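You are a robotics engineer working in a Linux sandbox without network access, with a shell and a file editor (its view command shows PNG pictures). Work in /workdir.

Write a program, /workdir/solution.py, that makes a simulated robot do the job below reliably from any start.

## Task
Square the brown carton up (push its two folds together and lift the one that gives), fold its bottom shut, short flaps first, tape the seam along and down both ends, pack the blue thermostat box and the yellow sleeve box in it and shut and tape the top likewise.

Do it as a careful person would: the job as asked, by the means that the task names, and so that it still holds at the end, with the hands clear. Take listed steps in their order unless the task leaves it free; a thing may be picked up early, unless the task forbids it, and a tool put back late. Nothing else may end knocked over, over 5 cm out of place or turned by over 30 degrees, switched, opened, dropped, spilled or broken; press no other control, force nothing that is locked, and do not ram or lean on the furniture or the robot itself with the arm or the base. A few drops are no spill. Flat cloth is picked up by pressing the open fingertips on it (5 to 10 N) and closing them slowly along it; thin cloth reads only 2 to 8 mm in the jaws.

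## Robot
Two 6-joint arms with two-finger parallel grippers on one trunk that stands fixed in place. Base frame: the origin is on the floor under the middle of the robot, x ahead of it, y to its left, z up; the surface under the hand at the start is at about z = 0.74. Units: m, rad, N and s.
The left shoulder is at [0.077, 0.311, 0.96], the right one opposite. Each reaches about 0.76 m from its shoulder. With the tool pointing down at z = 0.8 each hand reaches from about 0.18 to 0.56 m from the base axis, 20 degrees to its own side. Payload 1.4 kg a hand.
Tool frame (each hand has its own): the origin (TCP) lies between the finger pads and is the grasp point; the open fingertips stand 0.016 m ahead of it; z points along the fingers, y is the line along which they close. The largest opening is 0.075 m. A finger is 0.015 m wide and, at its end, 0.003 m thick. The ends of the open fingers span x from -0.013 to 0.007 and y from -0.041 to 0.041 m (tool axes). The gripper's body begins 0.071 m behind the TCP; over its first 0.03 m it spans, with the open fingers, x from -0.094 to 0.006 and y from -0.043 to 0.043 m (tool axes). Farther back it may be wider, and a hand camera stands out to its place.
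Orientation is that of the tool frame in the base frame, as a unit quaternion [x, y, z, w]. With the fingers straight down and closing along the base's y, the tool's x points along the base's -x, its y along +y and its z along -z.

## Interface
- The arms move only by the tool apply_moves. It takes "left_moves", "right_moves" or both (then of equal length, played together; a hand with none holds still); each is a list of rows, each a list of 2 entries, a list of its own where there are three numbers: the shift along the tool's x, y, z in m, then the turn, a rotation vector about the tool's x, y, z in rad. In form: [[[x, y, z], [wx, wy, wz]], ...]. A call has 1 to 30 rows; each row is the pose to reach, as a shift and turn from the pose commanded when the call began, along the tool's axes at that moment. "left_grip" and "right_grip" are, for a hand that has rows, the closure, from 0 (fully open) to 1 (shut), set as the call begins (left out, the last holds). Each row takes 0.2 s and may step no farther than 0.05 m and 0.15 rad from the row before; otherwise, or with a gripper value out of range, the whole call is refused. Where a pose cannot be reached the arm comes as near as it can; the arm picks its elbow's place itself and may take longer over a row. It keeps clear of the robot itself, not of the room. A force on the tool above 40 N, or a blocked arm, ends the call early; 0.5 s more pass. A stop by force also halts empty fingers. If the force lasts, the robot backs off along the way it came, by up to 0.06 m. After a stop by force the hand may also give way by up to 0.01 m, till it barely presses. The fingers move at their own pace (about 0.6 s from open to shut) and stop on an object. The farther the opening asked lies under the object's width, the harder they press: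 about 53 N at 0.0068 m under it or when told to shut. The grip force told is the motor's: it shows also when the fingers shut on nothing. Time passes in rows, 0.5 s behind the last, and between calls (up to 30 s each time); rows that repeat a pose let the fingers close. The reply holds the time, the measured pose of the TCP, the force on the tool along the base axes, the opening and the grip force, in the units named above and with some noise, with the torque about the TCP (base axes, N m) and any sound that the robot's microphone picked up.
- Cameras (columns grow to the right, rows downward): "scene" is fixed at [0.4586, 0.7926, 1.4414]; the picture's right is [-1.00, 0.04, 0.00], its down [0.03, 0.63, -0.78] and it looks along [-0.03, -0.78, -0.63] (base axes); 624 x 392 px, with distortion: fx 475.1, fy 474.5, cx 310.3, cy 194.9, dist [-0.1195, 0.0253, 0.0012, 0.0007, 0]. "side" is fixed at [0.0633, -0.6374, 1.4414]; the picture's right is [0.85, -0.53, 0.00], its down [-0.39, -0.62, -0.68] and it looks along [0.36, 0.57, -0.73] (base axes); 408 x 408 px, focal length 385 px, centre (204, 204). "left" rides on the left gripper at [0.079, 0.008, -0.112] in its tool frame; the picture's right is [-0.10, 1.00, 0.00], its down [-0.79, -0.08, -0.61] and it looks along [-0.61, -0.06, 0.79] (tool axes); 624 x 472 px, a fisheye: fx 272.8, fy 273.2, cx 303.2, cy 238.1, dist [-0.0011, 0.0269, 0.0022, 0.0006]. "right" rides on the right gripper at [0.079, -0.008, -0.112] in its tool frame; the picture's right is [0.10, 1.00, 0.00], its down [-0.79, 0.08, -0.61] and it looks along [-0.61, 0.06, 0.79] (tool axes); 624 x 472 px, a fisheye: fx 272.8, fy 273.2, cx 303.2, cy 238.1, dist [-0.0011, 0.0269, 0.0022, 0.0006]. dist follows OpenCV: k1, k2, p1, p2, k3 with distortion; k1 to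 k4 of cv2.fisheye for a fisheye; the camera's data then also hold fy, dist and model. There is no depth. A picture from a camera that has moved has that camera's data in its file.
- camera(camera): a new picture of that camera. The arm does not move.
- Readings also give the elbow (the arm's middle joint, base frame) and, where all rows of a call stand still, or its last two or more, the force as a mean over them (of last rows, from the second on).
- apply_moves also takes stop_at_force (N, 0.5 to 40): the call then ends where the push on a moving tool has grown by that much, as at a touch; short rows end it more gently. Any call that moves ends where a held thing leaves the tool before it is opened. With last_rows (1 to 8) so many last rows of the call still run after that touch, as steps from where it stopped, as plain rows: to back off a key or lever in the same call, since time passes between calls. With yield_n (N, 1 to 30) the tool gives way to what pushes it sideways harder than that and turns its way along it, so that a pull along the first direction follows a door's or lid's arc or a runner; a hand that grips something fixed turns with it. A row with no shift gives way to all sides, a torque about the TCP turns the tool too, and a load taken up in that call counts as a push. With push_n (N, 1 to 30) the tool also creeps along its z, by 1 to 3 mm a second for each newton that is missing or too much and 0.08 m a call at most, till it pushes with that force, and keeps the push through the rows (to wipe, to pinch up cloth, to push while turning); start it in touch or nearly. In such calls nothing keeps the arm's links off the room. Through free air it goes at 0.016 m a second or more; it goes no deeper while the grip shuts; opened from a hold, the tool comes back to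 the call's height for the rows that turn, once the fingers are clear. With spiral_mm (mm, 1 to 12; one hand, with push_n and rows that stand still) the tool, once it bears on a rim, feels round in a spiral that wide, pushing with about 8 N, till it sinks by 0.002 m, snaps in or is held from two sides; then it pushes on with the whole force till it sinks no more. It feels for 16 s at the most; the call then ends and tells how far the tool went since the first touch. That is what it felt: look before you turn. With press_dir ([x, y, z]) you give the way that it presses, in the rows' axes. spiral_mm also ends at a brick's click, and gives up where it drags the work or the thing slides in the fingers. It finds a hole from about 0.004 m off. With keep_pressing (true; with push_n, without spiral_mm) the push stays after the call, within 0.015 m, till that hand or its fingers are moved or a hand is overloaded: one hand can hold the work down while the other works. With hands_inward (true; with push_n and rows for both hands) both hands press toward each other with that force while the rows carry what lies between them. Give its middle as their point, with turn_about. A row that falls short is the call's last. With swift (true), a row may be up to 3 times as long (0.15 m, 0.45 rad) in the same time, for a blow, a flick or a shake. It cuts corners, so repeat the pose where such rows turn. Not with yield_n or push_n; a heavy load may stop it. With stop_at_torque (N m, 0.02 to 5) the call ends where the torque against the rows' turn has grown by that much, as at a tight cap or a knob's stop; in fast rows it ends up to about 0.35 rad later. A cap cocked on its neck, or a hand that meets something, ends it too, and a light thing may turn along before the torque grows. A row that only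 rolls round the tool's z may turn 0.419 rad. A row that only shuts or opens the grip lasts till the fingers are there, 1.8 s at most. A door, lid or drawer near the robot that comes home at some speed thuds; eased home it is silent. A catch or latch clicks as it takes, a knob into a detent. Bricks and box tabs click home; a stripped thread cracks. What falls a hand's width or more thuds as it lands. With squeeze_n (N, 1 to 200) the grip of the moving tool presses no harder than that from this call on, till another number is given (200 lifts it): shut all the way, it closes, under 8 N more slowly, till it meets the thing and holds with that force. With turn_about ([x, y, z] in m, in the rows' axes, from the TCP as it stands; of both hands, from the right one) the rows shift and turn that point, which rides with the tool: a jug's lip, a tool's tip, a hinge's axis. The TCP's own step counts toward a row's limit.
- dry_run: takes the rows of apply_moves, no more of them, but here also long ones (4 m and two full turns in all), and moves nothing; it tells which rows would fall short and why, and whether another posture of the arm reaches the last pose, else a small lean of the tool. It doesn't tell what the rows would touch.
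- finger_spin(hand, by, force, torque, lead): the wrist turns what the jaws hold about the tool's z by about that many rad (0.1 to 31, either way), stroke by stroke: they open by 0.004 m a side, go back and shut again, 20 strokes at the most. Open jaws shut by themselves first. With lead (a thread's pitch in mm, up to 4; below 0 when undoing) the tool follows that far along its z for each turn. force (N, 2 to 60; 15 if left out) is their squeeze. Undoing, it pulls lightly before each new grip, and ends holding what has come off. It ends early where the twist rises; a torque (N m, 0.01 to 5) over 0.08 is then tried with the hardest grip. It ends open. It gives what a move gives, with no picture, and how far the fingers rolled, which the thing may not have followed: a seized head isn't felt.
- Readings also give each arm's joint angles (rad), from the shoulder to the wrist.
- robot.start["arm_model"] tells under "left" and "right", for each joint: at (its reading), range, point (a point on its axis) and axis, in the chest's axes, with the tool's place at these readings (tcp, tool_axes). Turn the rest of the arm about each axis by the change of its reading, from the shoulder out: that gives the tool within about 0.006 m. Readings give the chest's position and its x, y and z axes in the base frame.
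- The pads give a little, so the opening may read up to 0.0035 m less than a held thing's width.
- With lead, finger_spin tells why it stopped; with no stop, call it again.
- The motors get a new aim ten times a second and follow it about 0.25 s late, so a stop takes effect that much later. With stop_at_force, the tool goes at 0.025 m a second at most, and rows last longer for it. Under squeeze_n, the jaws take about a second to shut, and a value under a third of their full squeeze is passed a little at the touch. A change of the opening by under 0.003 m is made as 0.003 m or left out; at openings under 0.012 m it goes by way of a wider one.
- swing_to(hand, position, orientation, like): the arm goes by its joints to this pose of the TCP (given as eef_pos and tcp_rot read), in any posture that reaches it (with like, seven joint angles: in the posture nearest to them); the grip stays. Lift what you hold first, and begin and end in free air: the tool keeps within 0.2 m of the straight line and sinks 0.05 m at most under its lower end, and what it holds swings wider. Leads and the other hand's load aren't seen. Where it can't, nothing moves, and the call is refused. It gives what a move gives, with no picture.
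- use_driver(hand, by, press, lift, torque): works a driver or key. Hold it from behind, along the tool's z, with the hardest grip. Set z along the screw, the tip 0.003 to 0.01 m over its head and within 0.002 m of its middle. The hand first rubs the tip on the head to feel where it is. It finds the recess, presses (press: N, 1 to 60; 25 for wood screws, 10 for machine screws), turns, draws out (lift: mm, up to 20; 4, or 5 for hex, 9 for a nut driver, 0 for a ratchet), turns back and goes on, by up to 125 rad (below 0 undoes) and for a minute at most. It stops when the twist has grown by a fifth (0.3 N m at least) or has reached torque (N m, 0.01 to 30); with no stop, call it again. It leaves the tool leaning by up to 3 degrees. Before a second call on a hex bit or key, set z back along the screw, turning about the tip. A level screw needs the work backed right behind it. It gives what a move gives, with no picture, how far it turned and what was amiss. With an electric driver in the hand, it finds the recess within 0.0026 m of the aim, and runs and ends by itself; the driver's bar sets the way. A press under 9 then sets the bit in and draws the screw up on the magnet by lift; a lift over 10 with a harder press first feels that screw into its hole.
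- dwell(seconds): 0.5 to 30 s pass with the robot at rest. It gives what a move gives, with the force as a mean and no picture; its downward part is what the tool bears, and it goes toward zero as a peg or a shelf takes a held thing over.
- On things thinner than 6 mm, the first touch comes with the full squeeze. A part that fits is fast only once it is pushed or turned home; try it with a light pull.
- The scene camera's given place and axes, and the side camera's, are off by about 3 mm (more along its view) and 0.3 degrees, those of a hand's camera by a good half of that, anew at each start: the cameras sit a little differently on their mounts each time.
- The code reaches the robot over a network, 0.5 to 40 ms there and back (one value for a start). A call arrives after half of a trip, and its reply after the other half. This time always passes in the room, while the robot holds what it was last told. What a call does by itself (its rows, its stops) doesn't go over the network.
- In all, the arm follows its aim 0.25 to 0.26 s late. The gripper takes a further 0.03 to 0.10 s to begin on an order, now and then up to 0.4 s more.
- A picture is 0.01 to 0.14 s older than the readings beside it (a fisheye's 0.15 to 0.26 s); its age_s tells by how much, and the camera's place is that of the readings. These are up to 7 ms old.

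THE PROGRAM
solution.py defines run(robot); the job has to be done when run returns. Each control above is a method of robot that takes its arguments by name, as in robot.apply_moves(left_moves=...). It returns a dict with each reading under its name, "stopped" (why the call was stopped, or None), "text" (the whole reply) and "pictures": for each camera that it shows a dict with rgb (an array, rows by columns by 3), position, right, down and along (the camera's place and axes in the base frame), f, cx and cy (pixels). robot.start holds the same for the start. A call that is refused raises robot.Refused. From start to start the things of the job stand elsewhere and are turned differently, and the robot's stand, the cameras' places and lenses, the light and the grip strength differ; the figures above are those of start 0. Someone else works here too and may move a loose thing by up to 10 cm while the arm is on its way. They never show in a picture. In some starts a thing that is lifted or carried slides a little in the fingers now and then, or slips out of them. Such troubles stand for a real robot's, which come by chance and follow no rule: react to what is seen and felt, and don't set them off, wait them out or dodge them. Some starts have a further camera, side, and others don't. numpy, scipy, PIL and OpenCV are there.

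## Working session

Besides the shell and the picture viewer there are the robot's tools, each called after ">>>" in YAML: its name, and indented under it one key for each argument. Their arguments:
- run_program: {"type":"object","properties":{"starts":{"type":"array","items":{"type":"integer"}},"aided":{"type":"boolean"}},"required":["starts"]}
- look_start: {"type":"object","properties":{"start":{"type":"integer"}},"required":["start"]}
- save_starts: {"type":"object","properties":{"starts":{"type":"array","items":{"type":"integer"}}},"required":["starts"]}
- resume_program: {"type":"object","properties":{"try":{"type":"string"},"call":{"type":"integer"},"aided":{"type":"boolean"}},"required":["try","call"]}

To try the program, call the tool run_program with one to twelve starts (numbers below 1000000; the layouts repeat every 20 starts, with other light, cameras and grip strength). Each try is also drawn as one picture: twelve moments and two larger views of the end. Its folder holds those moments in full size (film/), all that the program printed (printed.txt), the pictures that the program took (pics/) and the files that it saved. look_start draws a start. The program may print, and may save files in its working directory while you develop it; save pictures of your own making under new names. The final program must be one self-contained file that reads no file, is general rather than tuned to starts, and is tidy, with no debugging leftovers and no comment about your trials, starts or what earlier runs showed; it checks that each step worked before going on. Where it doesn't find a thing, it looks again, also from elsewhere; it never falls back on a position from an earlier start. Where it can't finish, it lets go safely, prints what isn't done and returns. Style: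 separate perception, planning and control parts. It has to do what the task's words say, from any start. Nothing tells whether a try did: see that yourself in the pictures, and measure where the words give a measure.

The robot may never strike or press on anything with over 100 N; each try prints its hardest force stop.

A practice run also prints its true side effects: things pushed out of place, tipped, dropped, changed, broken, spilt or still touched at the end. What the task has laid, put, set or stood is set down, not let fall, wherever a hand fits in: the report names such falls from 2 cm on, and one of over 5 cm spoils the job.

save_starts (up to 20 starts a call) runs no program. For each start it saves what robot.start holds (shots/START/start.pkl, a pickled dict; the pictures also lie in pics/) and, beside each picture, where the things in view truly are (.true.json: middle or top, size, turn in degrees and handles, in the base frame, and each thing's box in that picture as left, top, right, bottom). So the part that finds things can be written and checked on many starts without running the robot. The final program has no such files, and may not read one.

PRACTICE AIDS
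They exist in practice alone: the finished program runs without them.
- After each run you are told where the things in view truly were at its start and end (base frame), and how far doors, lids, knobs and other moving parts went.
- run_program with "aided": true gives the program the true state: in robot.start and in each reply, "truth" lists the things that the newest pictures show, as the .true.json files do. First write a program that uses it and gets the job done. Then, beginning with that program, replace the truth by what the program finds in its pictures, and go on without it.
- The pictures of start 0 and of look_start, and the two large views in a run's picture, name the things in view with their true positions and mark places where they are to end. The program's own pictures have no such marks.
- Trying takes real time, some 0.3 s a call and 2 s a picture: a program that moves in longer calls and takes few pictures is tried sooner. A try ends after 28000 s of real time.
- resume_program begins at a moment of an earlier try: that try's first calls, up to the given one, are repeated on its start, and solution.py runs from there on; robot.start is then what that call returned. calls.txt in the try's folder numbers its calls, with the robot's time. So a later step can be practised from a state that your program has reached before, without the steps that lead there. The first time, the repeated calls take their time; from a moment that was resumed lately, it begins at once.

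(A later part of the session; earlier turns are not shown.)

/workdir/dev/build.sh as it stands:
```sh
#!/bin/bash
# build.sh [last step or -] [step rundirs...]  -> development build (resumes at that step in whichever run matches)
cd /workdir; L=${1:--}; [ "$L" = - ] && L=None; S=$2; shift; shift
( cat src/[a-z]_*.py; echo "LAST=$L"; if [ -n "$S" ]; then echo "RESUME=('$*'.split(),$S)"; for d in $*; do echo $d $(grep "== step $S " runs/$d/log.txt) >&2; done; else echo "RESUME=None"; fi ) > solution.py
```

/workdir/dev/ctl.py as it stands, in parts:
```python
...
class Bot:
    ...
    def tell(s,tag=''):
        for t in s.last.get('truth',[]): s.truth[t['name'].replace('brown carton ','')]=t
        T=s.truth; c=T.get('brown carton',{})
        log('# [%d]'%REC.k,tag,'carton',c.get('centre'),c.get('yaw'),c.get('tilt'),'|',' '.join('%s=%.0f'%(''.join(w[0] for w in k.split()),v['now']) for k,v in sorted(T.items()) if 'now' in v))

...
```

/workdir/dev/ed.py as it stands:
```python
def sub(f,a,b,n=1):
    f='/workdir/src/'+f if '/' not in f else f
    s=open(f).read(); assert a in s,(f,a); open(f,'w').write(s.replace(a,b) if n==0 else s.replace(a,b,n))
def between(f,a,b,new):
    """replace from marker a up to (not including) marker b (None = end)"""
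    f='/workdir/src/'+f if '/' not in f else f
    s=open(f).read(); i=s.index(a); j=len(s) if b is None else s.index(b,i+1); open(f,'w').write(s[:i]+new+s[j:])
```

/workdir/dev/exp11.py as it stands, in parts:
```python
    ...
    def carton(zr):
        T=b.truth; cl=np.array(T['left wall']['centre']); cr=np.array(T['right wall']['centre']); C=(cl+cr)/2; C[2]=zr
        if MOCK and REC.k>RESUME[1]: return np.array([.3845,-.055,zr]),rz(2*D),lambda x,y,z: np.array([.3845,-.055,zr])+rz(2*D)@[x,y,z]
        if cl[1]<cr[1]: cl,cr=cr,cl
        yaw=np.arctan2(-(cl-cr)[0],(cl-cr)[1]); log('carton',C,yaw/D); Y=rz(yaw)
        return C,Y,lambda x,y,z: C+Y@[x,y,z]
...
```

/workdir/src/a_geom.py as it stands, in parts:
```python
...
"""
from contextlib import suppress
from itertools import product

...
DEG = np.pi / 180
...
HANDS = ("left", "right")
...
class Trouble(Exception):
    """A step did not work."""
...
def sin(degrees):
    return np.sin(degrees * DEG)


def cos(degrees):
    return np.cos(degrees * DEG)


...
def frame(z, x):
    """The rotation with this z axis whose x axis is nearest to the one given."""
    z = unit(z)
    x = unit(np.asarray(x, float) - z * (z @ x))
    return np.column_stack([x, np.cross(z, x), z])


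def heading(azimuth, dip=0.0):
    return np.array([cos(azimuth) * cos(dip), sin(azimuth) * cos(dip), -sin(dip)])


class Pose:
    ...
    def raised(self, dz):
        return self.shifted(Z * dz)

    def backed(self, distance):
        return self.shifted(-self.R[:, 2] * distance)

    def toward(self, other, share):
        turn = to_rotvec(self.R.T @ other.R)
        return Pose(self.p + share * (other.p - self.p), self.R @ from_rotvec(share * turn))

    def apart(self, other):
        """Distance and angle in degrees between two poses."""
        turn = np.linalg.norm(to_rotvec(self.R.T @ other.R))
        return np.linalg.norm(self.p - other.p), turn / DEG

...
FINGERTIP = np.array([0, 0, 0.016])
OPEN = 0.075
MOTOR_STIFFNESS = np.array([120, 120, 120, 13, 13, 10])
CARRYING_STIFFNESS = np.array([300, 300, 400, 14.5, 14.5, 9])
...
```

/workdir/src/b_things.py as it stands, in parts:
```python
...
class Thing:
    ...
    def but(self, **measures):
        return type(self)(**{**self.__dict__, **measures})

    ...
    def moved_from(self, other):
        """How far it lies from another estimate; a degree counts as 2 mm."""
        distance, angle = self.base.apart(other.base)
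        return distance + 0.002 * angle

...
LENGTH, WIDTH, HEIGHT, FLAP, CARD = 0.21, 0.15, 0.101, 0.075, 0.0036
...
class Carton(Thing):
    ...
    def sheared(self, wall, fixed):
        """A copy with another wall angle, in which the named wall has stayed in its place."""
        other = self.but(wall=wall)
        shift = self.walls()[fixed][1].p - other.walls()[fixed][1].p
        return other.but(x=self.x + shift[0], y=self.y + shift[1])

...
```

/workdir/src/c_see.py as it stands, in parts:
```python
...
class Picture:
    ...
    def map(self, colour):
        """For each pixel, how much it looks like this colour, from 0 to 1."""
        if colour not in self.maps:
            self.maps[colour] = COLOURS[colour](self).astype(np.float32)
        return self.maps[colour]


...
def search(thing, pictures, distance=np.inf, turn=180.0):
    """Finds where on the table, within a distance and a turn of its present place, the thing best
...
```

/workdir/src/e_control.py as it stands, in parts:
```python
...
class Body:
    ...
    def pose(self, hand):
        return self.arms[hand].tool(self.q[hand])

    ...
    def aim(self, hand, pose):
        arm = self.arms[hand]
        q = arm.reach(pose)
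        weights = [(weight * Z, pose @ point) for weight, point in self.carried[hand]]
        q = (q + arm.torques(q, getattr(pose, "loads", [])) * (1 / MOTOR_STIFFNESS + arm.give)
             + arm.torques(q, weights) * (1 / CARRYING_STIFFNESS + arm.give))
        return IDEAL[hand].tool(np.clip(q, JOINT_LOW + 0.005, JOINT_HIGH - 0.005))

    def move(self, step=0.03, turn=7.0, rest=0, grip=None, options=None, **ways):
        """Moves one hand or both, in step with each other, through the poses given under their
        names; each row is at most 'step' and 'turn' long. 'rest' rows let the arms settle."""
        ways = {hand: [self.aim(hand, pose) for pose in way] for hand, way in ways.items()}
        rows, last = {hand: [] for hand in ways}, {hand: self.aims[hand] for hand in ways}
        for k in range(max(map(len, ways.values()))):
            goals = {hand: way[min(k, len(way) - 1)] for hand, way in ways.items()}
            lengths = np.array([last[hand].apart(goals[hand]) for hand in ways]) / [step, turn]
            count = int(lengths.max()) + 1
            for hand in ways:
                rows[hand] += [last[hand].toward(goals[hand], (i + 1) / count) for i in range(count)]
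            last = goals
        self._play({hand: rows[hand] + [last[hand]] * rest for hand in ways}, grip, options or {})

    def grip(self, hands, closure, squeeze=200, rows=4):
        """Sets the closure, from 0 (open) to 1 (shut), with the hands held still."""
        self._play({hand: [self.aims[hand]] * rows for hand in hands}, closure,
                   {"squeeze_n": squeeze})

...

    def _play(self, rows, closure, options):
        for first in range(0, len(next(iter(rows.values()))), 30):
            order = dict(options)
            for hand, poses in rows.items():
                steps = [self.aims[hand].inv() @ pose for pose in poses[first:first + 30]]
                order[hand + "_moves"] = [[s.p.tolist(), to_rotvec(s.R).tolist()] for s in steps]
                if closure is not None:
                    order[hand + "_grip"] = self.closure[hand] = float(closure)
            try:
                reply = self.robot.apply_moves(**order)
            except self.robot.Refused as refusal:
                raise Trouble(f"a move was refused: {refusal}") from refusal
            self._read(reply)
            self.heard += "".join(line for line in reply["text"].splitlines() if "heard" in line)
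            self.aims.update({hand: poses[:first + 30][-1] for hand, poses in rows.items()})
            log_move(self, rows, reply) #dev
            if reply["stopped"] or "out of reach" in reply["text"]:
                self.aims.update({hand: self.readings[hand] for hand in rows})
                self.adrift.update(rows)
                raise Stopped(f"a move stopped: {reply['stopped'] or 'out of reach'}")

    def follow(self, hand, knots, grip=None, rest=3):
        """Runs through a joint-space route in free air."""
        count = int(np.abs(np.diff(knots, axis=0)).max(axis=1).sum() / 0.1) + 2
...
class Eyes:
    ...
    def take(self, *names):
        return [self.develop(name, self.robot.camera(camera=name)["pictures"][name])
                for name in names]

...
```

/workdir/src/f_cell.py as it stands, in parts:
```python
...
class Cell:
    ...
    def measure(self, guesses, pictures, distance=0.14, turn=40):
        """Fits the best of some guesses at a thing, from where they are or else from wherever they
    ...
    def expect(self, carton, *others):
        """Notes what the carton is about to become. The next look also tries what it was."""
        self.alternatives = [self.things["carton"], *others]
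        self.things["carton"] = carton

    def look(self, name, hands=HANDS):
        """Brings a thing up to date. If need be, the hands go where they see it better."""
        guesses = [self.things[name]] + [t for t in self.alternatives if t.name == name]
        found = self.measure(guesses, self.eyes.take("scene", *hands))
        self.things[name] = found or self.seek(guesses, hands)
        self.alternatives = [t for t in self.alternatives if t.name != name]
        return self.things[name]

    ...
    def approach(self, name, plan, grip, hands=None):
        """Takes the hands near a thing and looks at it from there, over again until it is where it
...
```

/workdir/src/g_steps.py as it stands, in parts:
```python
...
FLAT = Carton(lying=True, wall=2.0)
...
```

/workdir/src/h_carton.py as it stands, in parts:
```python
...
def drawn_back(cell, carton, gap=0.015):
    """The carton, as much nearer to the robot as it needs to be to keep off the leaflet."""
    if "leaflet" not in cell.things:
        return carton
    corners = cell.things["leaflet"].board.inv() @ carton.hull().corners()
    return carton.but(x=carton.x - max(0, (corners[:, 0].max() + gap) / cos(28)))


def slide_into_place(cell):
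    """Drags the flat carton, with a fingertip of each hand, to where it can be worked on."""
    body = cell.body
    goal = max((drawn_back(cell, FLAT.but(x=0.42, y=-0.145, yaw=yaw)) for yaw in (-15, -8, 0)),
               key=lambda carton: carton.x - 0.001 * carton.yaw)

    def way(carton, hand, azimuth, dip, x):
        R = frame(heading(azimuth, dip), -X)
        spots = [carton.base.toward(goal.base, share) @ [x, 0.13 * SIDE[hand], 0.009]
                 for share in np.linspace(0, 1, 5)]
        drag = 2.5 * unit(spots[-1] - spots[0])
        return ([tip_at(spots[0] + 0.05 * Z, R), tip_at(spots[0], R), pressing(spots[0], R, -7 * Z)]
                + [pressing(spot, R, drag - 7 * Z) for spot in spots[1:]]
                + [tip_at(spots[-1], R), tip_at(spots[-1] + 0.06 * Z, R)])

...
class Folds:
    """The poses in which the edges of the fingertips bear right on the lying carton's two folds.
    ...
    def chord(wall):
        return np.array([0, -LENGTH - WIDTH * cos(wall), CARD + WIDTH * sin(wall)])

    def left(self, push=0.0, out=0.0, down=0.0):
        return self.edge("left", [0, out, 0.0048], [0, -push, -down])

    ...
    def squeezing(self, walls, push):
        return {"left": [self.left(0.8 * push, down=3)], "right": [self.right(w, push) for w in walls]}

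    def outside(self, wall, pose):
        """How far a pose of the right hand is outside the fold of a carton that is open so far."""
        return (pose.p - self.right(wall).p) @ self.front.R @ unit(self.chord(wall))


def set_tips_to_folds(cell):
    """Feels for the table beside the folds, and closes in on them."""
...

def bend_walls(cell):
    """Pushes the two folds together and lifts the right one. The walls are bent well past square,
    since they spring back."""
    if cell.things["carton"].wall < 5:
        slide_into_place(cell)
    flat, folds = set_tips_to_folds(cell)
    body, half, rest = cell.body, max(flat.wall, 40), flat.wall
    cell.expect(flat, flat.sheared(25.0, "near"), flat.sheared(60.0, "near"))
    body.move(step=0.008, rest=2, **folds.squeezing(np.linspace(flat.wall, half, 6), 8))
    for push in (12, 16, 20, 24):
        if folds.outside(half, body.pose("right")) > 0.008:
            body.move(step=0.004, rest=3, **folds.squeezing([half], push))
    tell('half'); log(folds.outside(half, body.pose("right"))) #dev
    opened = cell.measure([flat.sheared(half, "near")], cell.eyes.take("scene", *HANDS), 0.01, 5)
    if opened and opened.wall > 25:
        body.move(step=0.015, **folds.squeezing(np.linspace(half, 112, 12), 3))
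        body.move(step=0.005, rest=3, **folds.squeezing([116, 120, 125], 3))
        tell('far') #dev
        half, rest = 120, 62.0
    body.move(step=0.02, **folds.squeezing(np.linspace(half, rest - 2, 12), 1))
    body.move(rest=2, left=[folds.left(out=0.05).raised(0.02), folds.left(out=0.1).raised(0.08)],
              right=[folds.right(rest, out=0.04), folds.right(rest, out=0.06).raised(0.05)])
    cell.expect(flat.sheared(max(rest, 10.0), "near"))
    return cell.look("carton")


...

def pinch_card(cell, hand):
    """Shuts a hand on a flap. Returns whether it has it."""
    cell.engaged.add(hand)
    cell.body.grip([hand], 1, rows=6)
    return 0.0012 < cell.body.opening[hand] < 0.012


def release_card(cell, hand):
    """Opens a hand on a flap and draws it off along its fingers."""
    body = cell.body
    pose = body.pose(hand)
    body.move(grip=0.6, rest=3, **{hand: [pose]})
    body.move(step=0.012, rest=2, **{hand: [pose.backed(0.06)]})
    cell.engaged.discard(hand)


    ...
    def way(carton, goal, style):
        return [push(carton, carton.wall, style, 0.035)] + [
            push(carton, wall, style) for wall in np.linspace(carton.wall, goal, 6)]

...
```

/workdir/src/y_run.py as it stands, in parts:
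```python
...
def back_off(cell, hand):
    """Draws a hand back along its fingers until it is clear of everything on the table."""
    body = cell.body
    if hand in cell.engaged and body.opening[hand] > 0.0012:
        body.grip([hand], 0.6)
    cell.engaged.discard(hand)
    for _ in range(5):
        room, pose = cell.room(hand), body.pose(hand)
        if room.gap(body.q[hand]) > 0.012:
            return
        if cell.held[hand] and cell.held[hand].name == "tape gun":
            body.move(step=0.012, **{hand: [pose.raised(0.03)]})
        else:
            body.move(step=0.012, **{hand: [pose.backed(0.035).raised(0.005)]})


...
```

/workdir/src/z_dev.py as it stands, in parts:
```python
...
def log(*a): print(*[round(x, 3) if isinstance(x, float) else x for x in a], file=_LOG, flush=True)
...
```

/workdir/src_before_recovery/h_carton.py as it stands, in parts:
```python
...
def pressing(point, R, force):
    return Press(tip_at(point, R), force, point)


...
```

```bash
cd /workdir; cat > dev/lg <<'E'
#!/bin/bash
# lg RUNDIR [step | a-b] [regex]   (N = most lines, default 45)
S=${2:-0-99}; A=${S%-*}; B=${S#*-}
awk -v a=$A -v b=$B '/^== step /{s=$3} s>=a && s<=b' /workdir/runs/$1/log.txt | grep -E "${3:-.}" | sed -E 's/([0-9])\. /\1 /g; s/([0-9])\.\]/\1]/g; s/ +/ /g; s/\[ /[/g; s/ \]/]/g; s/([[ =-])0\./\1./g' | cut -c1-${W:-190} | head -${N:-45}
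E
python3 - <<'E'
exec(open('dev/ed.py').read())
sub('h_carton.py','''    def outside(self, wall, pose):''','''    def astride(self, wall, push=0.0, out=0.0):
        """The right hand's half-open jaws astride the raised fold, with a tip on either wall."""
        dip, opening = max(45, wall / 2), OPEN * (1 - AJAR)
        R, depth = self.front.R @ frame(heading(85, dip), -X), opening * cos(dip)
        inward = depth / np.tan(max(wall, dip) * DEG) + opening * sin(dip) / 2
        tips = self.front @ (self.chord(wall) + [0, inward - out, (CARD - depth) / 2])
        return pressing(tips, R, push * R[:, 2])

    def outside(self, wall, pose):''')
between('h_carton.py','def bend_walls(cell):','def pinch_card(cell, hand):','''def open_carton(cell):
    """Pushes the flat carton's two folds together and lifts the right one as it gives."""
    flat, folds = set_tips_to_folds(cell)
    body, wall, rest = cell.body, 40, flat.wall
    cell.expect(flat, flat.sheared(25.0, "near"))
    body.move(step=0.008, rest=2, **folds.squeezing(np.linspace(flat.wall, wall, 6), 8))
    for push in (12, 16, 20, 24):
        if folds.outside(wall, body.pose("right")) > 0.008:
            body.move(step=0.004, rest=3, **folds.squeezing([wall], push))
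    tell('half'); log(folds.outside(wall, body.pose("right"))) #dev
    opened = cell.measure([flat.sheared(wall, "near")], cell.eyes.take("scene", *HANDS), 0.01, 5)
    if opened and opened.wall > 25:
        body.move(step=0.015, **folds.squeezing(np.linspace(wall, 85, 6), 3))
        wall, rest = 85, 36.0
    body.move(step=0.02, **folds.squeezing(np.linspace(wall, rest - 2, 6), 1))
    body.move(rest=2, left=[folds.left(out=0.025).raised(0.02)],
              right=[folds.right(rest, out=0.03), folds.right(rest, out=0.04).raised(0.02)])
    cell.expect(flat.sheared(max(rest, 10.0), "near"))
    cell.look("carton")


def crease_walls(cell):
    """Takes the raised fold on until the walls are bent well past square, since they spring back.
    The left fingertip keeps the carton from sliding until the wall leans over it."""
    def plan(carton):
        folds = Folds(carton)
        return {"left": folds.left(out=0.025).raised(0.02),
                "right": folds.astride(carton.wall, out=0.06).raised(0.01)}, folds

    body, (carton, folds) = cell.body, cell.approach("carton", plan, grip=1)
    cell.expect(carton.sheared(64.0, "near"))
    body.grip(["right"], AJAR, rows=2)
    body.move(step=0.01, left=[folds.left(out=0.008), folds.left(down=3)],
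              right=[folds.astride(carton.wall, out=0.014).raised(0.009)]
              + [folds.astride(wall, 2) for wall in np.linspace(carton.wall, 104, 8)])
    tell('104') #dev
    body.move(left=[folds.left(out=0.09).raised(0.02)])
    body.move(step=0.008, rest=4, right=[folds.astride(wall, 3) for wall in (112, 122, 132)])
    tell('far') #dev
    body.move(step=0.02, rest=2, left=[folds.left(out=0.1).raised(0.08)],
              right=[folds.astride(wall) for wall in np.linspace(132, 58, 8)]
              + [folds.astride(58).backed(0.06)])
    cell.look("carton")


def square_up(cell):
    """Walls that spring back far have not been bent enough to stay square."""
    for wanted in (60, 58, 55, 52):
        if cell.things["carton"].wall < 5 and cell.things["carton"].moved_from(flat_place(cell)) > 0.04:
            slide_into_place(cell)
        if cell.things["carton"].wall < 15:
            open_carton(cell)
        if cell.things["carton"].wall >= 15:
            crease_walls(cell)
        if cell.things["carton"].wall > wanted:
            return
    raise Trouble("the carton has not opened")


''')
between('h_carton.py','def slide_into_place(cell):','    def way(carton, hand, azimuth, dip, x):','''def flat_place(cell):
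    return max((drawn_back(cell, FLAT.but(x=0.42, y=-0.145, yaw=yaw)) for yaw in (-15, -8, 0)),
               key=lambda carton: carton.x - 0.001 * carton.yaw)


def slide_into_place(cell):
    """Drags the flat carton, with a fingertip of each hand, to where it can be worked on."""
    body, goal = cell.body, flat_place(cell)

''')
sub('h_carton.py','body.move(grip=0.6, rest=3','body.move(grip=AJAR, rest=3')
sub('y_run.py','body.grip([hand], 0.6)','body.grip([hand], AJAR)')
sub('a_geom.py','OPEN = 0.075\n','OPEN, AJAR = 0.075, 0.6\n')
E
grep -n "def open_carton" -B3 src/h_carton.py | head; grep -c "def pinch_card" src/h_carton.py; dev/build.sh - ; OMP_NUM_THREADS=1 python3 dev/mock3.py 2 4 2>&1 | tail -5; dev/build.sh 9 5 070_start2
```

```text
114-    return carton, folds
115-
116-
117:def open_carton(cell):
1
start 4 206 calls 608 s robot 18 s cpu {'margin': (0.02, 160), 'fixed': (-0.004, 165, 'left'), 'arms': (0.016, 99)}
start 2 203 calls 619 s robot 18 s cpu {'margin': (0.1, 159), 'fixed': (0.012, 121, 'left'), 'arms': (0.005, 90)}070_start2 == step 5 square_up at call 95 t=163 real=150
```

>>> resume_program:
  try: "070_start2"
  call: 95
  aided: true

```text
start 2: the program ran to its end; ended at 378 s after 134 calls; force stops 0; side effects: none; picture: runs/074_start2/film.png
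truly, at the start (base frame, m): brown carton middle [0.476, -0.274, 0.742], turned -94.0 degrees; blue thermostat box middle [0.399, -0.067, 0.76], turned 34.0 degrees; brown carton inside top [0.432, -0.271, 0.818], turned -94.0 degrees; yellow sleeve box middle [0.58, 0.017, 0.76], turned 80.0 degrees; brown carton left bottom flap middle [0.393, -0.239, 0.748], turned to 0.0 degrees (shut 90.0, open 0.0); brown carton front bottom flap middle [0.387, -0.268, 0.742], turned to 0.0 degrees (shut 90.0, open 0.0); brown carton back bottom flap middle [0.378, -0.418, 0.751], turned to 0.0 degrees (shut 90.0, open 0.0); brown carton left wall middle [0.478, -0.244, 0.748], turned to 2.0 degrees (shut 90.0, open 0.0); brown carton back wall middle [0.466, -0.424, 0.751], turned to 178.0 degrees (shut 90.0, open 0.0); brown carton left top flap middle [0.563, -0.249, 0.748], turned to 0.0 degrees (shut 90.0, open 0.0); brown carton front top flap middle [0.565, -0.28, 0.742], turned to 0.0 degrees (shut 90.0, open 0.0); brown carton back top flap middle [0.555, -0.429, 0.751], turned to 0.0 degrees (shut 90.0, open 0.0)
truly, at the end (base frame, m): brown carton middle [0.333, -0.145, 0.866], turned -52.0 degrees; blue thermostat box middle [0.336, 0.205, 0.76], turned 0.0 degrees; brown carton inside top [0.393, -0.097, 0.911], turned -52.0 degrees; yellow sleeve box middle [0.504, 0.237, 0.76], turned 3.0 degrees; brown carton left bottom flap middle [0.351, -0.043, 0.916], turned to 85.8 degrees (shut 90.0, open 0.0); brown carton left wall middle [0.328, -0.013, 0.866], turned to 89.9 degrees (shut 90.0, open 0.0); brown carton front bottom flap middle [0.352, -0.13, 0.947], turned to 38.0 degrees (shut 90.0, open 0.0); brown carton right bottom flap middle [0.436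, -0.151, 0.916], turned to 85.8 degrees (shut 90.0, open 0.0); brown carton back bottom flap middle [0.435, -0.065, 0.947], turned to 38.8 degrees (shut 90.0, open 0.0); brown carton right wall middle [0.46, -0.181, 0.866], turned to 89.9 degrees (shut 90.0, open 0.0); brown carton left top flap middle [0.327, -0.012, 0.782], turned to -1.3 degrees (shut 90.0, open 0.0); brown carton back wall middle [0.454, -0.05, 0.866], turned to 90.1 degrees (shut 90.0, open 0.0); brown carton front top flap middle [0.334, -0.144, 0.778], turned to 1.3 degrees (shut 90.0, open 0.0); brown carton back top flap middle [0.453, -0.05, 0.778], turned to 1.1 degrees (shut 90.0, open 0.0); brown carton right top flap middle [0.459, -0.181, 0.782], turned to 0.6 degrees (shut 90.0, open 0.0); leaflet middle [0.756, -0.336, 0.873], turned -101.0 degrees
truly, parts that move: brown carton left bottom flap turns from 90 (shut) to 0 (open) degrees: 0 at the start, 0 to 101 on the way, 85.8 at the end; brown carton front bottom flap turns from 90 (shut) to 0 (open) degrees: 0 at the start, 0 to 73.8 on the way, 38 at the end; brown carton back bottom flap turns from 90 (shut) to 0 (open) degrees: 0 at the start, -24.3 to 79.2 on the way, 38.8 at the end; brown carton left wall turns from 90 (shut) to 0 (open) degrees: 2 at the start, 2 to 135 on the way, 89.9 at the end; brown carton back wall turns from 90 (shut) to 0 (open) degrees: 178 at the start, 45 to 178 on the way, 90.1 at the end; brown carton left top flap turns from 90 (shut) to 0 (open) degrees: 0 at the start, -1.3 to 0 on the way, -1.3 at the end; brown carton front top flap turns from 90 (shut) to 0 (open) degrees: 0 at the start, -0.4 to 10.7 on the way, 1.3 at the end; brown carton back top flap turns from 90 (shut) to 0 (open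) degrees: 0 at the start, 0 to 4.5 on the way, 1.1 at the end
```

```bash
cd /workdir; W=150 dev/lg 074_start2 5 '^T|^ \[|!!|TEXT' | tail -11;  W=130 dev/lg 074_start2 6-8 '^T|!!|TEXT|==|lean'
```

```text
 [132] t=215 l [.268 .469 1.001] e[-2 -1 2] .4d F[4 2 1] w0.000
 [133] t=220 r [.269 -.468 1.002] e[-1 1 2] .9d F[2 -2 1] w0.030
 [137] t=225 l [.52 .127 .771] e[0 2 -1] .7d F[-6 -1 2] w0.000
 [138] t=228 r [.405 -.231 .887] e[-2 -2 0] .8d F[1 0 3] w0.000
 [142] t=229 r [.404 -.231 .887] e[-4 -2 -0] .8d F[1 -1 0] w0.030
 [143] t=234 l [.519 .113 .762] e[-1 3 21] 4.8d F[3 7 25] w0.000 r [.459 -.073 .894] e[-3 3 3] 1.6d F[-3 -2 1] w0.030
T [144] 104 [.483, -.016, .742] -107.0 0 lw=110 rw=110
 [145] t=236 l [.549 .191 .772] e[0 0 -0] .9d F[-9 -1 2] w0.000
 [146] t=239 r [.478 -.014 .864] e[-3 3 5] 1.8d F[-5 -5 4] w0.030
T [147] far [.485, -.01, .742] -107.0 0 lw=135 rw=135
 [148] t=244 l [.551 .201 .828] e[-1 0 -5] .4d F[1 0 -3] w0.000 r [.411 -.21 .916] e[-3 1 -1] .6d F[3 -1 -1] w0.030
== step 6 stand_bottom_up at call 151 t=244 real=205
T [161] stood [.29, -.032, .866] -81.0 90 bbf=10 lw=67 rw=67
T [167] pushed 96 [.288, -.1, .866] -81.0 90 bbf=10 lw=94 rw=94
T [174] free [.283, -.101, .866] -78.0 90 lw=90 rw=90
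== step 7 crease_short_flaps at call 174 t=284 real=257
== step 8 fold_flaps at call 184 t=302 real=273
T [192] bar [.278, -.082, .866] -76.0 90 lbf=101 lw=90 rbf=108 rw=90
T [204] down [.29, -.081, .873] -76.0 92 bbf=-8 btf=4 fbf=74 lbf=88 lw=91 rbf=89 rw=91
T [212] down [.279, -.081, .867] -77.0 90 bbf=79 fbf=44 ftf=3 lbf=89 lw=90 rbf=89 rw=90
T [216] far up [.279, -.081, .868] -77.0 90 bbf=41 fbf=44 lbf=86 lw=90 rbf=86 rw=90
T [221] carried [.333, -.145, .866] -52.0 90 bbf=39 fbf=38 lbf=86 lw=90 rbf=86 rw=90
```

```bash
cd /workdir; W=170 dev/lg 074_start2 5 | head -30
```

```text
== step 5 square_up at call 96 t=0 real=117
 [97] t=167 l [.491 .054 .792] e[-0 0 1] .5d F[-7 1 2] w0.000
 [98] t=170 r [.376 -.371 .793] e[0 -2 0] .5d F[-3 2 2] w0.000
# [101] fit1 carton q=1.00 sc36/36 le65/65 ri72/72 x=.435 y=-.156 yaw=-16 sd2.1 n[-2 2 0] f[-2 2 0] l[-2 2 0] r[-2 2 0] | 
 [102] t=172 l [.49 .049 .748] e[-0 1 0] .4d F[3 0 1] w0.000 r [.375 -.361 .754] e[-0 -1 6] .9d F[-2 -7 12] w0.000
lag {'left': -.004483933708245513, 'right': .0010744948711881586}
 [103] t=174 l [.486 .037 .746] e[1 1 7] 1.5d F[6 4 4] w0.000 r [.377 -.349 .759] e[-1 0 -0] .5d F[3 -3 -3] w0.000
 [104] t=176 l [.479 .027 .747] e[3 4 5] .9d F[6 8 6] w0.000 r [.38 -.338 .759] e[0 -12 -8] 4.2d F[-4 -6 2] w0.000
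 [105] t=181 l [.48 .029 .746] e[7 9 2] 1.7d F[2 15 7] w0.000 r [.39 -.325 .834] e[2 -33 -20] 11.3d F[-2 -20 2] w0.000
 [106] t=182 l [.48 .027 .747] e[12 15 -2] 3.5d F[9 16 7] w0.000 r [.388 -.322 .835] e[0 -37 -23] 13.0d F[-9 -22 4] w0.000
 [107] t=184 l [.478 .024 .747] e[16 19 -6] 5.4d F[11 21 8] w0.000 r [.392 -.297 .857] e[4 -18 -4] 5.4d F[-4 -24 19] w0.000
T [108] half [.457, -.082, .743] -105.0 0 lw=44 rw=44
-.009
# [111] fit2 carton q=.80 sc34/34 le62/67 ri43/72 x=.436 y=-.143 yaw=-15 wall=44 sd2.1 n[-6 -9 -1] f[-7 -9 -1] l[-7 -9 -2] r[-7 -9 -1] | lw=45
 [112] t=188 l [.482 .03 .746] e[2 0 7] .9d F[-4 5 8] w0.000 r [.419 -.205 .907] e[1 3 5] 2.0d F[-3 -2 4] w0.000
 [113] t=190 l [.482 .031 .746] e[-0 -3 9] 2.2d F[-4 4 5] w0.000 r [.387 -.316 .839] e[-0 -0 1] .4d F[-0 -1 1] w0.000
 [114] t=192 l [.491 .055 .765] e[-2 -0 -2] .5d F[-2 1 -2] w0.000 r [.378 -.353 .861] e[1 1 -1] .4d F[-0 1 -1] w0.000
# [117] fit3 carton q=.94 sc36/37 le73/83 ri79/80 x=.439 y=-.144 yaw=-16 wall=30 sd2.0 n[-1 0 0] f[-2 0 0] l[0 0 0] r[-1 1 0] | lw=30
 [118] t=194 l [.494 .056 .77] e[-1 -1 -2] .6d F[-2 0 -1] w0.000
 [119] t=195 r [.381 -.344 .834] e[1 0 1] .4d F[-1 -0 2] w0.000
# [122] fit4 carton q=.87 sc35/36 le63/74 ri82/97 x=.439 y=-.144 yaw=-16 wall=30 sd2.0 n[-1 1 0] f[-2 1 -1] l[-1 1 0] r[-1 2 0] | lw=30
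 [123] t=196 r [.38 -.345 .832] e[-0 0 0] .2d F[2 -2 0] w0.030
 [124] t=203 l [.487 .041 .746] e[2 2 6] 1.4d F[6 6 5] w0.000 r [.439 -.145 .898] e[2 4 7] 2.3d F[-4 -2 4] w0.030
T [125] 104 [.465, -.072, .743] -107.0 1 lw=104 rw=104
 [126] t=204 l [.512 .121 .772] e[-1 -0 0] .4d F[-8 0 2] w0.000
 [127] t=206 r [.448 -.115 .891] e[-7 -27 31] 11.4d F[-0 -0 2] w0.030
 TEXT ['stopped in row 5 (right hand): the held thing left the tool; the commanded pose is now the measured one']
!! retry a move stopped: stopped in row 5 (right hand): the held thing left the tool; the commanded pose is now the measured one
 [128] t=207 l [.512 .121 .773] e[-0 0 0] .1d F[-3 -0 -1] w0.000
 [129] t=208 r [.448 -.115 .891] e[-0 0 -0] .1d F[-0 -1 1] w0.030
```

```bash
cd /workdir; grep -n "options=" src/*.py; python3 - <<'E'
exec(open('dev/ed.py').read())
between('e_control.py','    def move(self','    def grip(self','''    def move(self, step=0.03, turn=7.0, rest=0, grip=None, **ways):
        """Moves one hand or both, in step with each other, through the poses given under their
        names; each row is at most 'step' and 'turn' long. 'rest' rows let the arms settle."""
        ways = {hand: [self.aim(hand, pose) for pose in way] for hand, way in ways.items()}
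        while ways:
            ways = self._play(self._rows(ways, step, turn, rest), grip)

    def _rows(self, ways, step, turn, rest):
        rows, last = {hand: [] for hand in ways}, {hand: self.aims[hand] for hand in ways}
        for k in range(max(map(len, ways.values()))):
            goals = {hand: way[min(k, len(way) - 1)] for hand, way in ways.items()}
            lengths = np.array([last[hand].apart(goals[hand]) for hand in ways]) / [step, turn]
            shares = np.linspace(0, 1, int(lengths.max()) + 2)[1:]
            for hand in ways:
                rows[hand] += [last[hand].toward(goals[hand], share) for share in shares]
            last = goals
        return {hand: rows[hand] + [last[hand]] * rest for hand in ways}

''')
sub('e_control.py','''        self._play({hand: [self.aims[hand]] * rows for hand in hands}, closure,
                   {"squeeze_n": squeeze})''','''        self._play({hand: [self.aims[hand]] * rows for hand in hands}, closure, squeeze_n=squeeze)''')
sub('e_control.py','''    def _play(self, rows, closure, options):
''','''    def _play(self, rows, closure, **options):
        """The robot also stops when something that merely touched open jaws leaves them. Then the
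        rows that are left are returned."""
''')
sub('e_control.py','''                self.adrift.update(rows)
                raise''','''                self.adrift.update(rows)
                left = re.search(r"row (\\d+) \\((\\w+) hand\\): the held", reply["stopped"] or "")
                if left and self.closure[left[2]] < 1:
                    return {hand: poses[first + int(left[1]) - 1:] for hand, poses in rows.items()}
                raise''')
sub('e_control.py','''or 'out of reach'}")
''','''or 'out of reach'}")
        return {}
''')
sub('a_geom.py','from contextlib import suppress\n','import re\nfrom contextlib import suppress\n')
sub('h_carton.py','''np.linspace(carton.wall, 104, 8)])
    tell('104') #dev
    body.move(left=[folds.left(out=0.09).raised(0.02)])
    body.move(step=0.008, rest=4, right=[folds.astride(wall, 3) for wall in (112, 122, 132)])
''','''np.linspace(carton.wall, 110, 8)])
    tell('110') #dev
    body.move(step=0.008, rest=4, right=[folds.astride(wall, 3) for wall in (117, 124, 131)],
              left=[folds.left(out=out) for out in (0, 0.015, 0.05)])
''')
E
grep -n "closure\|\.grip(" src/g_steps.py src/j_tape.py; dev/build.sh -
```

```text
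src/e_control.py:56:    def move(self, step=0.03, turn=7.0, rest=0, grip=None, options=None, **ways):
src/g_steps.py:102:    body.grip([hand], 1, thing.squeeze, rows=7)
src/g_steps.py:104:        body.grip([hand], 0.1)
src/g_steps.py:153:def let_go(cell, hand, closure=0.0):
src/g_steps.py:159:    body.grip([hand], closure)
```

>>> run_program:
  starts: [1,3,6,8]
  aided: true

```text
start 1: the program ran to its end; ended at 832 s after 472 calls; force stops 0; side effects: none; picture: runs/075_start1/film.png
truly, at the start (base frame, m): brown carton middle [0.388, -0.181, 0.742], turned -112.0 degrees; blue thermostat box middle [0.28, 0.009, 0.76], turned 9.0 degrees; brown carton inside top [0.347, -0.165, 0.818], turned -112.0 degrees; yellow sleeve box middle [0.542, 0.053, 0.76], turned -23.0 degrees; brown carton front bottom flap middle [0.306, -0.148, 0.742], turned to 0.0 degrees (shut 90.0, open 0.0); brown carton back bottom flap middle [0.25, -0.288, 0.751], turned to 0.0 degrees (shut 90.0, open 0.0); brown carton left bottom flap middle [0.32, -0.122, 0.748], turned to 0.0 degrees (shut 90.0, open 0.0); brown carton back wall middle [0.333, -0.32, 0.751], turned to 178.0 degrees (shut 90.0, open 0.0); brown carton left wall middle [0.399, -0.153, 0.748], turned to 2.0 degrees (shut 90.0, open 0.0); brown carton right bottom flap middle [0.243, -0.317, 0.744], turned to -0.0 degrees (shut 90.0, open 0.0); brown carton right wall middle [0.322, -0.349, 0.744], turned to 2.0 degrees (shut 90.0, open 0.0); brown carton front top flap middle [0.471, -0.214, 0.742], turned to 0.0 degrees (shut 90.0, open 0.0); brown carton left top flap middle [0.478, -0.184, 0.748], turned to 0.0 degrees (shut 90.0, open 0.0); brown carton back top flap middle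 [0.415, -0.353, 0.751], turned to 0.0 degrees (shut 90.0, open 0.0); brown carton right top flap middle [0.401, -0.38, 0.744], turned to -0.0 degrees (shut 90.0, open 0.0); leaflet middle [0.713, -0.307, 0.873], turned -95.0 degrees
truly, at the end (base frame, m): brown carton middle [0.462, -0.062, 0.792], turned -60.0 degrees; red tape gun middle [0.432, -0.62, 0.769], turned -1.0 degrees; brown carton right top flap middle [0.431, -0.16, 0.839], turned to 90.0 degrees (shut 90.0, open 0.0); brown carton right wall middle [0.45, -0.193, 0.792], turned to 89.6 degrees (shut 90.0, open 0.0); brown carton back wall middle [0.33, -0.14, 0.792], turned to 90.4 degrees (shut 90.0, open 0.0); brown carton back top flap middle [0.363, -0.121, 0.843], turned to 90.2 degrees (shut 90.0, open 0.0); brown carton back bottom flap middle [0.363, -0.121, 0.742], turned to 90.0 degrees (shut 90.0, open 0.0)
truly, parts that move: brown carton front bottom flap turns from 90 (shut) to 0 (open) degrees: 0 at the start, -1.5 to 90.1 on the way, 90 at the end; brown carton back bottom flap turns from 90 (shut) to 0 (open) degrees: 0 at the start, -23.7 to 90.3 on the way, 90 at the end; brown carton left bottom flap turns from 90 (shut) to 0 (open) degrees: 0 at the start, 0 to 102.1 on the way, 89.7 at the end; brown carton back wall turns from 90 (shut) to 0 (open) degrees: 178 at the start, 48.8 to 178 on the way, 90.4 at the end; brown carton left wall turns from 90 (shut) to 0 (open) degrees: 2 at the start, 2 to 131.2 on the way, 89.6 at the end; brown carton right bottom flap turns from 90 (shut) to 0 (open) degrees: -0 at the start, -1.9 to 105.1 on the way, 89.7 at the end; brown carton right wall turns from 90 (shut) to 0 (open) degrees: 2 at the start, 2 to 131.2 on the way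, 89.6 at the end; brown carton front top flap turns from 90 (shut) to 0 (open) degrees: 0 at the start, -0.9 to 90.3 on the way, 90.3 at the end

start 3: the program ran to its end; ended at 897 s after 517 calls; force stops 0; side effects: none; picture: runs/075_start3/film.png
truly, at the start (base frame, m): brown carton middle [0.402, -0.27, 0.742], turned -87.0 degrees; blue thermostat box middle [0.558, -0.058, 0.76], turned -14.0 degrees; brown carton inside top [0.358, -0.273, 0.818], turned -87.0 degrees; yellow sleeve box middle [0.393, -0.032, 0.76], turned 112.0 degrees; brown carton front bottom flap middle [0.314, -0.275, 0.742], turned to 0.0 degrees (shut 90.0, open 0.0); brown carton left bottom flap middle [0.316, -0.245, 0.748], turned to 0.0 degrees (shut 90.0, open 0.0); brown carton back bottom flap middle [0.322, -0.425, 0.751], turned to 0.0 degrees (shut 90.0, open 0.0); brown carton left wall middle [0.401, -0.24, 0.748], turned to 2.0 degrees (shut 90.0, open 0.0); brown carton back wall middle [0.411, -0.42, 0.751], turned to 178.0 degrees (shut 90.0, open 0.0); brown carton right wall middle [0.413, -0.45, 0.744], turned to 2.0 degrees (shut 90.0, open 0.0); brown carton left top flap middle [0.486, -0.235, 0.748], turned to 0.0 degrees (shut 90.0, open 0.0); brown carton front top flap middle [0.491, -0.265, 0.742], turned to 0.0 degrees (shut 90.0, open 0.0); brown carton back top flap middle [0.5, -0.415, 0.751], turned to 0.0 degrees (shut 90.0, open 0.0)
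truly, at the end (base frame, m): brown carton middle [0.452, -0.056, 0.792], turned -54.0 degrees; brown carton right top flap middle [0.431, -0.157, 0.839], turned to 90.0 degrees (shut 90.0, open 0.0); brown carton back wall middle [0.329, -0.147, 0.792], turned to 90.5 degrees (shut 90.0, open 0.0); brown carton back top flap middle [0.36, -0.125, 0.843], turned to 90.3 degrees (shut 90.0, open 0.0); brown carton right wall middle [0.454, -0.188, 0.792], turned to 89.5 degrees (shut 90.0, open 0.0); red tape gun middle [0.501, -0.718, 0.769], turned 0.0 degrees; brown carton back bottom flap middle [0.36, -0.125, 0.742], turned to 90.0 degrees (shut 90.0, open 0.0)
truly, parts that move: brown carton front bottom flap turns from 90 (shut) to 0 (open) degrees: 0 at the start, -1.5 to 90.2 on the way, 90 at the end; brown carton left bottom flap turns from 90 (shut) to 0 (open) degrees: 0 at the start, 0 to 102.2 on the way, 89.7 at the end; brown carton back bottom flap turns from 90 (shut) to 0 (open) degrees: 0 at the start, -22.5 to 90.1 on the way, 90 at the end; brown carton left wall turns from 90 (shut) to 0 (open) degrees: 2 at the start, 2 to 132 on the way, 89.5 at the end; brown carton back wall turns from 90 (shut) to 0 (open) degrees: 178 at the start, 48 to 178 on the way, 90.5 at the end; brown carton right wall turns from 90 (shut) to 0 (open) degrees: 2 at the start, 2 to 132 on the way, 89.5 at the end; brown carton left top flap turns from 90 (shut) to 0 (open) degrees: 0 at the start, -1.4 to 98.6 on the way, 90 at the end; brown carton front top flap turns from 90 (shut) to 0 (open) degrees: 0 at the start, -29.7 to 90.3 on the way, 90.3 at the end

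start 6: the program ran to its end; ended at 791 s after 447 calls; force stops 0; side effects: none; picture: runs/075_start6/film.png
truly, at the start (base frame, m): brown carton middle [0.445, -0.155, 0.742], turned -90.0 degrees; blue thermostat box middle [0.519, 0.013, 0.76], turned -16.0 degrees; brown carton inside top [0.4, -0.155, 0.818], turned -90.0 degrees; yellow sleeve box middle [0.487, 0.176, 0.76], turned 1.0 degrees; brown carton back bottom flap middle [0.356, -0.305, 0.751], turned to 0.0 degrees (shut 90.0, open 0.0); brown carton front bottom flap middle [0.356, -0.155, 0.742], turned to 0.0 degrees (shut 90.0, open 0.0); brown carton left bottom flap middle [0.36, -0.125, 0.748], turned to 0.0 degrees (shut 90.0, open 0.0); brown carton right bottom flap middle [0.36, -0.335, 0.744], turned to -0.0 degrees (shut 90.0, open 0.0); brown carton back wall middle [0.445, -0.305, 0.751], turned to 178.0 degrees (shut 90.0, open 0.0); brown carton left wall middle [0.445, -0.125, 0.748], turned to 2.0 degrees (shut 90.0, open 0.0); brown carton right wall middle [0.445, -0.335, 0.744], turned to 2.0 degrees (shut 90.0, open 0.0); brown carton back top flap middle [0.534, -0.305, 0.751], turned to 0.0 degrees (shut 90.0, open 0.0); brown carton front top flap middle [0.534, -0.155, 0.742], turned to 0.0 degrees (shut 90.0, open 0.0); brown carton left top flap middle [0.53, -0.125, 0.748], turned to 0.0 degrees (shut 90.0, open 0.0); brown carton right top flap middle [0.53, -0.335, 0.744], turned to -0.0 degrees (shut 90.0, open 0.0); red tape gun middle [0.484, -0.591, 0.769], turned 10.0 degrees
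truly, at the end (base frame, m): brown carton middle [0.448, -0.064, 0.792], turned -57.0 degrees; red tape gun middle [0.482, -0.592, 0.769], turned 10.0 degrees; brown carton right top flap middle [0.421, -0.163, 0.839], turned to 90.0 degrees (shut 90.0, open 0.0); brown carton right wall middle [0.442, -0.195, 0.792], turned to 89.6 degrees (shut 90.0, open 0.0); brown carton back wall middle [0.32, -0.148, 0.792], turned to 90.4 degrees (shut 90.0, open 0.0); brown carton back top flap middle [0.352, -0.127, 0.843], turned to 90.3 degrees (shut 90.0, open 0.0); brown carton back bottom flap middle [0.352, -0.127, 0.742], turned to 90.0 degrees (shut 90.0, open 0.0); brown carton front top flap middle [0.416, -0.084, 0.843], turned to 90.3 degrees (shut 90.0, open 0.0)
truly, parts that move: brown carton back bottom flap turns from 90 (shut) to 0 (open) degrees: 0 at the start, -23 to 90.3 on the way, 90 at the end; brown carton front bottom flap turns from 90 (shut) to 0 (open) degrees: 0 at the start, -1.5 to 90.3 on the way, 90 at the end; brown carton left bottom flap turns from 90 (shut) to 0 (open) degrees: 0 at the start, 0 to 99 on the way, 89.7 at the end; brown carton right bottom flap turns from 90 (shut) to 0 (open) degrees: -0 at the start, -1.5 to 100.2 on the way, 89.7 at the end; brown carton back wall turns from 90 (shut) to 0 (open) degrees: 178 at the start, 48.3 to 178 on the way, 90.4 at the end; brown carton left wall turns from 90 (shut) to 0 (open) degrees: 2 at the start, 2 to 131.7 on the way, 89.6 at the end; brown carton right wall turns from 90 (shut) to 0 (open) degrees: 2 at the start, 2 to 131.7 on the way, 89.6 at the end; brown carton back top flap turns from 90 (shut) to 0 (open) degrees: 0 at the start, 0 to 90.3 on the way, 90.3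 at the end

start 8: the program ran to its end; ended at 438 s after 273 calls; force stops 0; side effects: none; picture: runs/075_start8/film.png
truly, at the start (base frame, m): brown carton middle [0.483, -0.261, 0.742], turned -85.0 degrees; blue thermostat box middle [0.458, -0.029, 0.76], turned -123.0 degrees; brown carton inside top [0.438, -0.265, 0.818], turned -85.0 degrees; yellow sleeve box middle [0.642, -0.093, 0.76], turned -179.0 degrees; brown carton back bottom flap middle [0.406, -0.418, 0.751], turned to 0.0 degrees (shut 90.0, open 0.0); brown carton front bottom flap middle [0.394, -0.268, 0.742], turned to 0.0 degrees (shut 90.0, open 0.0); brown carton left bottom flap middle [0.396, -0.238, 0.748], turned to 0.0 degrees (shut 90.0, open 0.0); brown carton back wall middle [0.495, -0.411, 0.751], turned to 178.0 degrees (shut 90.0, open 0.0); brown carton left wall middle [0.48, -0.231, 0.748], turned to 2.0 degrees (shut 90.0, open 0.0); brown carton back top flap middle [0.583, -0.404, 0.751], turned to 0.0 degrees (shut 90.0, open 0.0); brown carton front top flap middle [0.571, -0.254, 0.742], turned to 0.0 degrees (shut 90.0, open 0.0); brown carton left top flap middle [0.565, -0.225, 0.748], turned to 0.0 degrees (shut 90.0, open 0.0); red tape gun middle [0.532, -0.645, 0.769], turned -11.0 degrees
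truly, at the end (base frame, m): brown carton middle [0.354, -0.058, 0.866], turned -81.0 degrees; blue thermostat box middle [0.497, 0.205, 0.76], turned -180.0 degrees; brown carton inside top [0.43, -0.046, 0.911], turned -81.0 degrees; yellow sleeve box middle [0.337, 0.205, 0.76], turned 180.0 degrees; brown carton back bottom flap middle [0.476, -0.04, 0.941], turned to 51.8 degrees (shut 90.0, open 0.0); brown carton back wall middle [0.506, -0.035, 0.866], turned to 90.5 degrees (shut 90.0, open 0.0); brown carton right bottom flap middle [0.441, -0.114, 0.915], turned to 87.4 degrees (shut 90.0, open 0.0); brown carton right wall middle [0.447, -0.152, 0.866], turned to 89.5 degrees (shut 90.0, open 0.0); brown carton left bottom flap middle [0.419, 0.021, 0.915], turned to 87.4 degrees (shut 90.0, open 0.0); brown carton front bottom flap middle [0.383, -0.053, 0.941], turned to 51.7 degrees (shut 90.0, open 0.0); brown carton back top flap middle [0.505, -0.035, 0.778], turned to 1.7 degrees (shut 90.0, open 0.0); brown carton left wall middle [0.413, 0.059, 0.866], turned to 89.5 degrees (shut 90.0, open 0.0); brown carton right top flap middle [0.446, -0.151, 0.782], turned to 1.3 degrees (shut 90.0, open 0.0); red tape gun middle [0.747, -0.395, 0.769], turned 102.0 degrees; brown carton left top flap middle [0.413, 0.06, 0.782], turned to -1.1 degrees (shut 90.0, open 0.0); brown carton front top flap middle [0.354, -0.058, 0.778], turned to 0.9 degrees (shut 90.0, open 0.0)
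truly, parts that move: brown carton back bottom flap turns from 90 (shut) to 0 (open) degrees: 0 at the start, -23.6 to 90 on the way, 51.8 at the end; brown carton front bottom flap turns from 90 (shut) to 0 (open) degrees: 0 at the start, 0 to 89.4 on the way, 51.7 at the end; brown carton left bottom flap turns from 90 (shut) to 0 (open) degrees: 0 at the start, 0 to 102.7 on the way, 87.4 at the end; brown carton back wall turns from 90 (shut) to 0 (open) degrees: 178 at the start, 47.4 to 178 on the way, 90.5 at the end; brown carton left wall turns from 90 (shut) to 0 (open) degrees: 2 at the start, 2 to 132.6 on the way, 89.5 at the end; brown carton back top flap turns from 90 (shut) to 0 (open) degrees: 0 at the start, 0 to 6.4 on the way, 1.7 at the end; brown carton front top flap turns from 90 (shut) to 0 (open) degrees: 0 at the start, 0 to 12.3 on the way, 0.9 at the end; brown carton left top flap turns from 90 (shut) to 0 (open) degrees: 0 at the start, -1.1 to 0 on the way, -1.1 at the end
failed in tape_seam Trouble('the arms have no room to move the tape gun')
```

```bash
cd /workdir
for s in 1 3 6; do echo S$s; W=130 dev/lg 075_start$s 0-99 '!!|stopped|reach'; done; W=170 dev/lg 075_start8 9 | grep -v choose
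```

```text
S1
!! retry a short flap has sprung up again
S3
!! retry the arms have no room to take the yellow sleeve box
!! retry a short flap has sprung up again
!! retry a short flap has sprung up again
S6
== step 9 tape_seam at call 199 t=327 real=312
# [201] fit33 tape g q=.00 sc0/0 ri0/0 x=.534 y=-.646 yaw=-11 sd20.0 
 [202] t=332 r [.53 -.595 .915] e[0 2 1] .5d F[-6 2 0] w0.029
# [205] fit34 tape g q=.98 ri67/67 sc12/12 si24/26 x=.533 y=-.643 yaw=-10 sd2.6 err [1 2 0] yaw .6 tilt 0 handle [1 1 0]
 [206] t=335 r [.451 -.647 .833] e[1 -2 2] .6d F[-4 4 0] w0.075
# [208] fit35 tape g q=1.00 sc10/10 ri73/73 x=.535 y=-.644 yaw=-11 sd2.6 err [3 1 0] yaw .3 tilt 0 handle [3 0 0]
 [209] t=338 r [.469 -.648 .767] e[0 1 1] .8d F[-5 4 1] w0.075
 [210] t=340 r [.47 -.649 .767] e[2 0 1] .4d F[3 -4 2] w0.022
 [211] t=344 r [.439 -.662 .785] e[-6 -5 -4] 2.5d F[-7 10 -3] w0.022
# [212] fit36 tape g q=.84 ri43/51 x=-.043 y=.017 z=.056 yaw=180 pitch=-28 roll=180 sd1.7 err [4 1 -0] yaw -.4 tilt 1 handle [4 1 0]
 [213] t=345 r [.438 -.663 .776] e[-8 -5 -0] 3.0d F[0 0 -2] w0.022
 [214] t=346 r [.437 -.663 .769] e[-0 -2 1] .5d F[-5 5 -1] w0.022
 [215] t=349 r [.438 -.663 .77] e[0 -2 1] .8d F[0 0 0] w0.075
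 [216] t=351 r [.422 -.67 .833] e[-2 1 -1] .5d F[3 -3 -1] w0.075
# [218] fit37 tape g q=.99 sc10/10 ri73/74 x=.478 y=-.613 yaw=35 sd2.4 err [2 1 0] yaw .0 tilt 0 handle [2 0 0]
styles .024 -157 -142
 [219] t=357 l [.333 -.098 1.015] e[-1 -2 2] .7d F[-6 4 -3] w0.000
# [222] fit38 carton q=.92 sc17/17 le89/101 ri36/37 x=.395 y=-.105 yaw=38 near=40 far=40 sway=1 wall=90 sd2.7 n[0 -1 0] f[0 -1 -1] l[-1 -2 -1] r[-1 -1 -1] | bbf=40 fbf=40
styles .024 -157 -142
 [223] t=362 l [.326 -.1 .923] e[-4 -17 37] 9.7d F[-0 -0 27] w0.000
held [-.009 0 -.007]
# [226] fit39 carton q=.80 sc13/16 le90/118 ri31/33 x=.396 y=-.099 yaw=39 sway=-0 sd2.5 n[1 4 -1] f[-1 6 0] l[0 5 -1] r[1 6 -1] | bbf=90 btf=6 fbf=89 lbf=90 lw=90 rbf=90
 [227] t=369 r [.429 -.663 .836] e[1 1 2] .6d F[-6 9 -1] w0.075
 [228] t=370 r [.429 -.668 .833] e[1 1 1] .5d F[2 -4 1] w0.075
# [230] fit40 tape g q=.99 sc8/8 ri80/81 x=.478 y=-.614 yaw=35 sd2.3 err [2 -0 0] yaw -.0 tilt 0 handle [2 -1 0]
 [231] t=372 r [.436 -.664 .766] e[1 1 1] .6d F[-3 4 0] w0.075
 [232] t=375 r [.436 -.664 .764] e[-0 1 -1] .4d F[-3 3 -0] w0.022
 [233] t=376 r [.436 -.666 .81] e[-8 -6 -11] 3.8d F[0 0 -6] w0.022
 [234] t=384 r [.552 -.355 1.049] e[-6 0 -10] 2.8d F[8 -3 -0] w0.022
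 [235] t=387 r [.496 -.223 1.151] e[-6 -3 -18] 5.6d F[4 0 -1] w0.022
# [236] fit41 tape g q=.92 ri45/49 x=.061 y=-.017 z=.039 yaw=-0 pitch=-15 roll=181 sd1.5 err [1 0 -1] yaw -2.8 tilt 93 handle [2 1 -1]
 [237] t=390 r [.494 -.207 1.102] e[-1 -0 -1] .9d F[1 -1 1] w0.000
 TEXT ['heard: thud', 'stopped in row 6 (right hand): the held thing left the tool; the commanded pose is now the measured one']
!! retry a move stopped: stopped in row 6 (right hand): the held thing left the tool; the commanded pose is now the measured one
 [238] t=391 l [.324 -.106 .949] e[-1 -0 11] 2.6d F[0 0 2] w0.000
 TEXT ['stopped in row 1 (right hand): the held thing left the tool; the commanded pose is now the measured one']
!! retry a move stopped: stopped in row 1 (right hand): the held thing left the tool; the commanded pose is now the measured one
 [239] t=392 l [.324 -.106 .949] e[-0 -0 0] .1d F[0 0 4] w0.000
 [240] t=393 r [.5 -.207 1.124] e[-0 -0 -4] .9d F[2 1 -1] w0.000
 [241] t=395 r [.5 -.207 1.125] e[-0 -0 -4] .9d F[2 -1 -0] w0.038
 [242] t=396 l [.337 -.087 .98] e[1 -1 0] .3d F[-5 2 -2] w0.000
 [243] t=401 l [.272 .469 1.001] e[2 -1 0] .5d F[1 0 -1] w0.000
```

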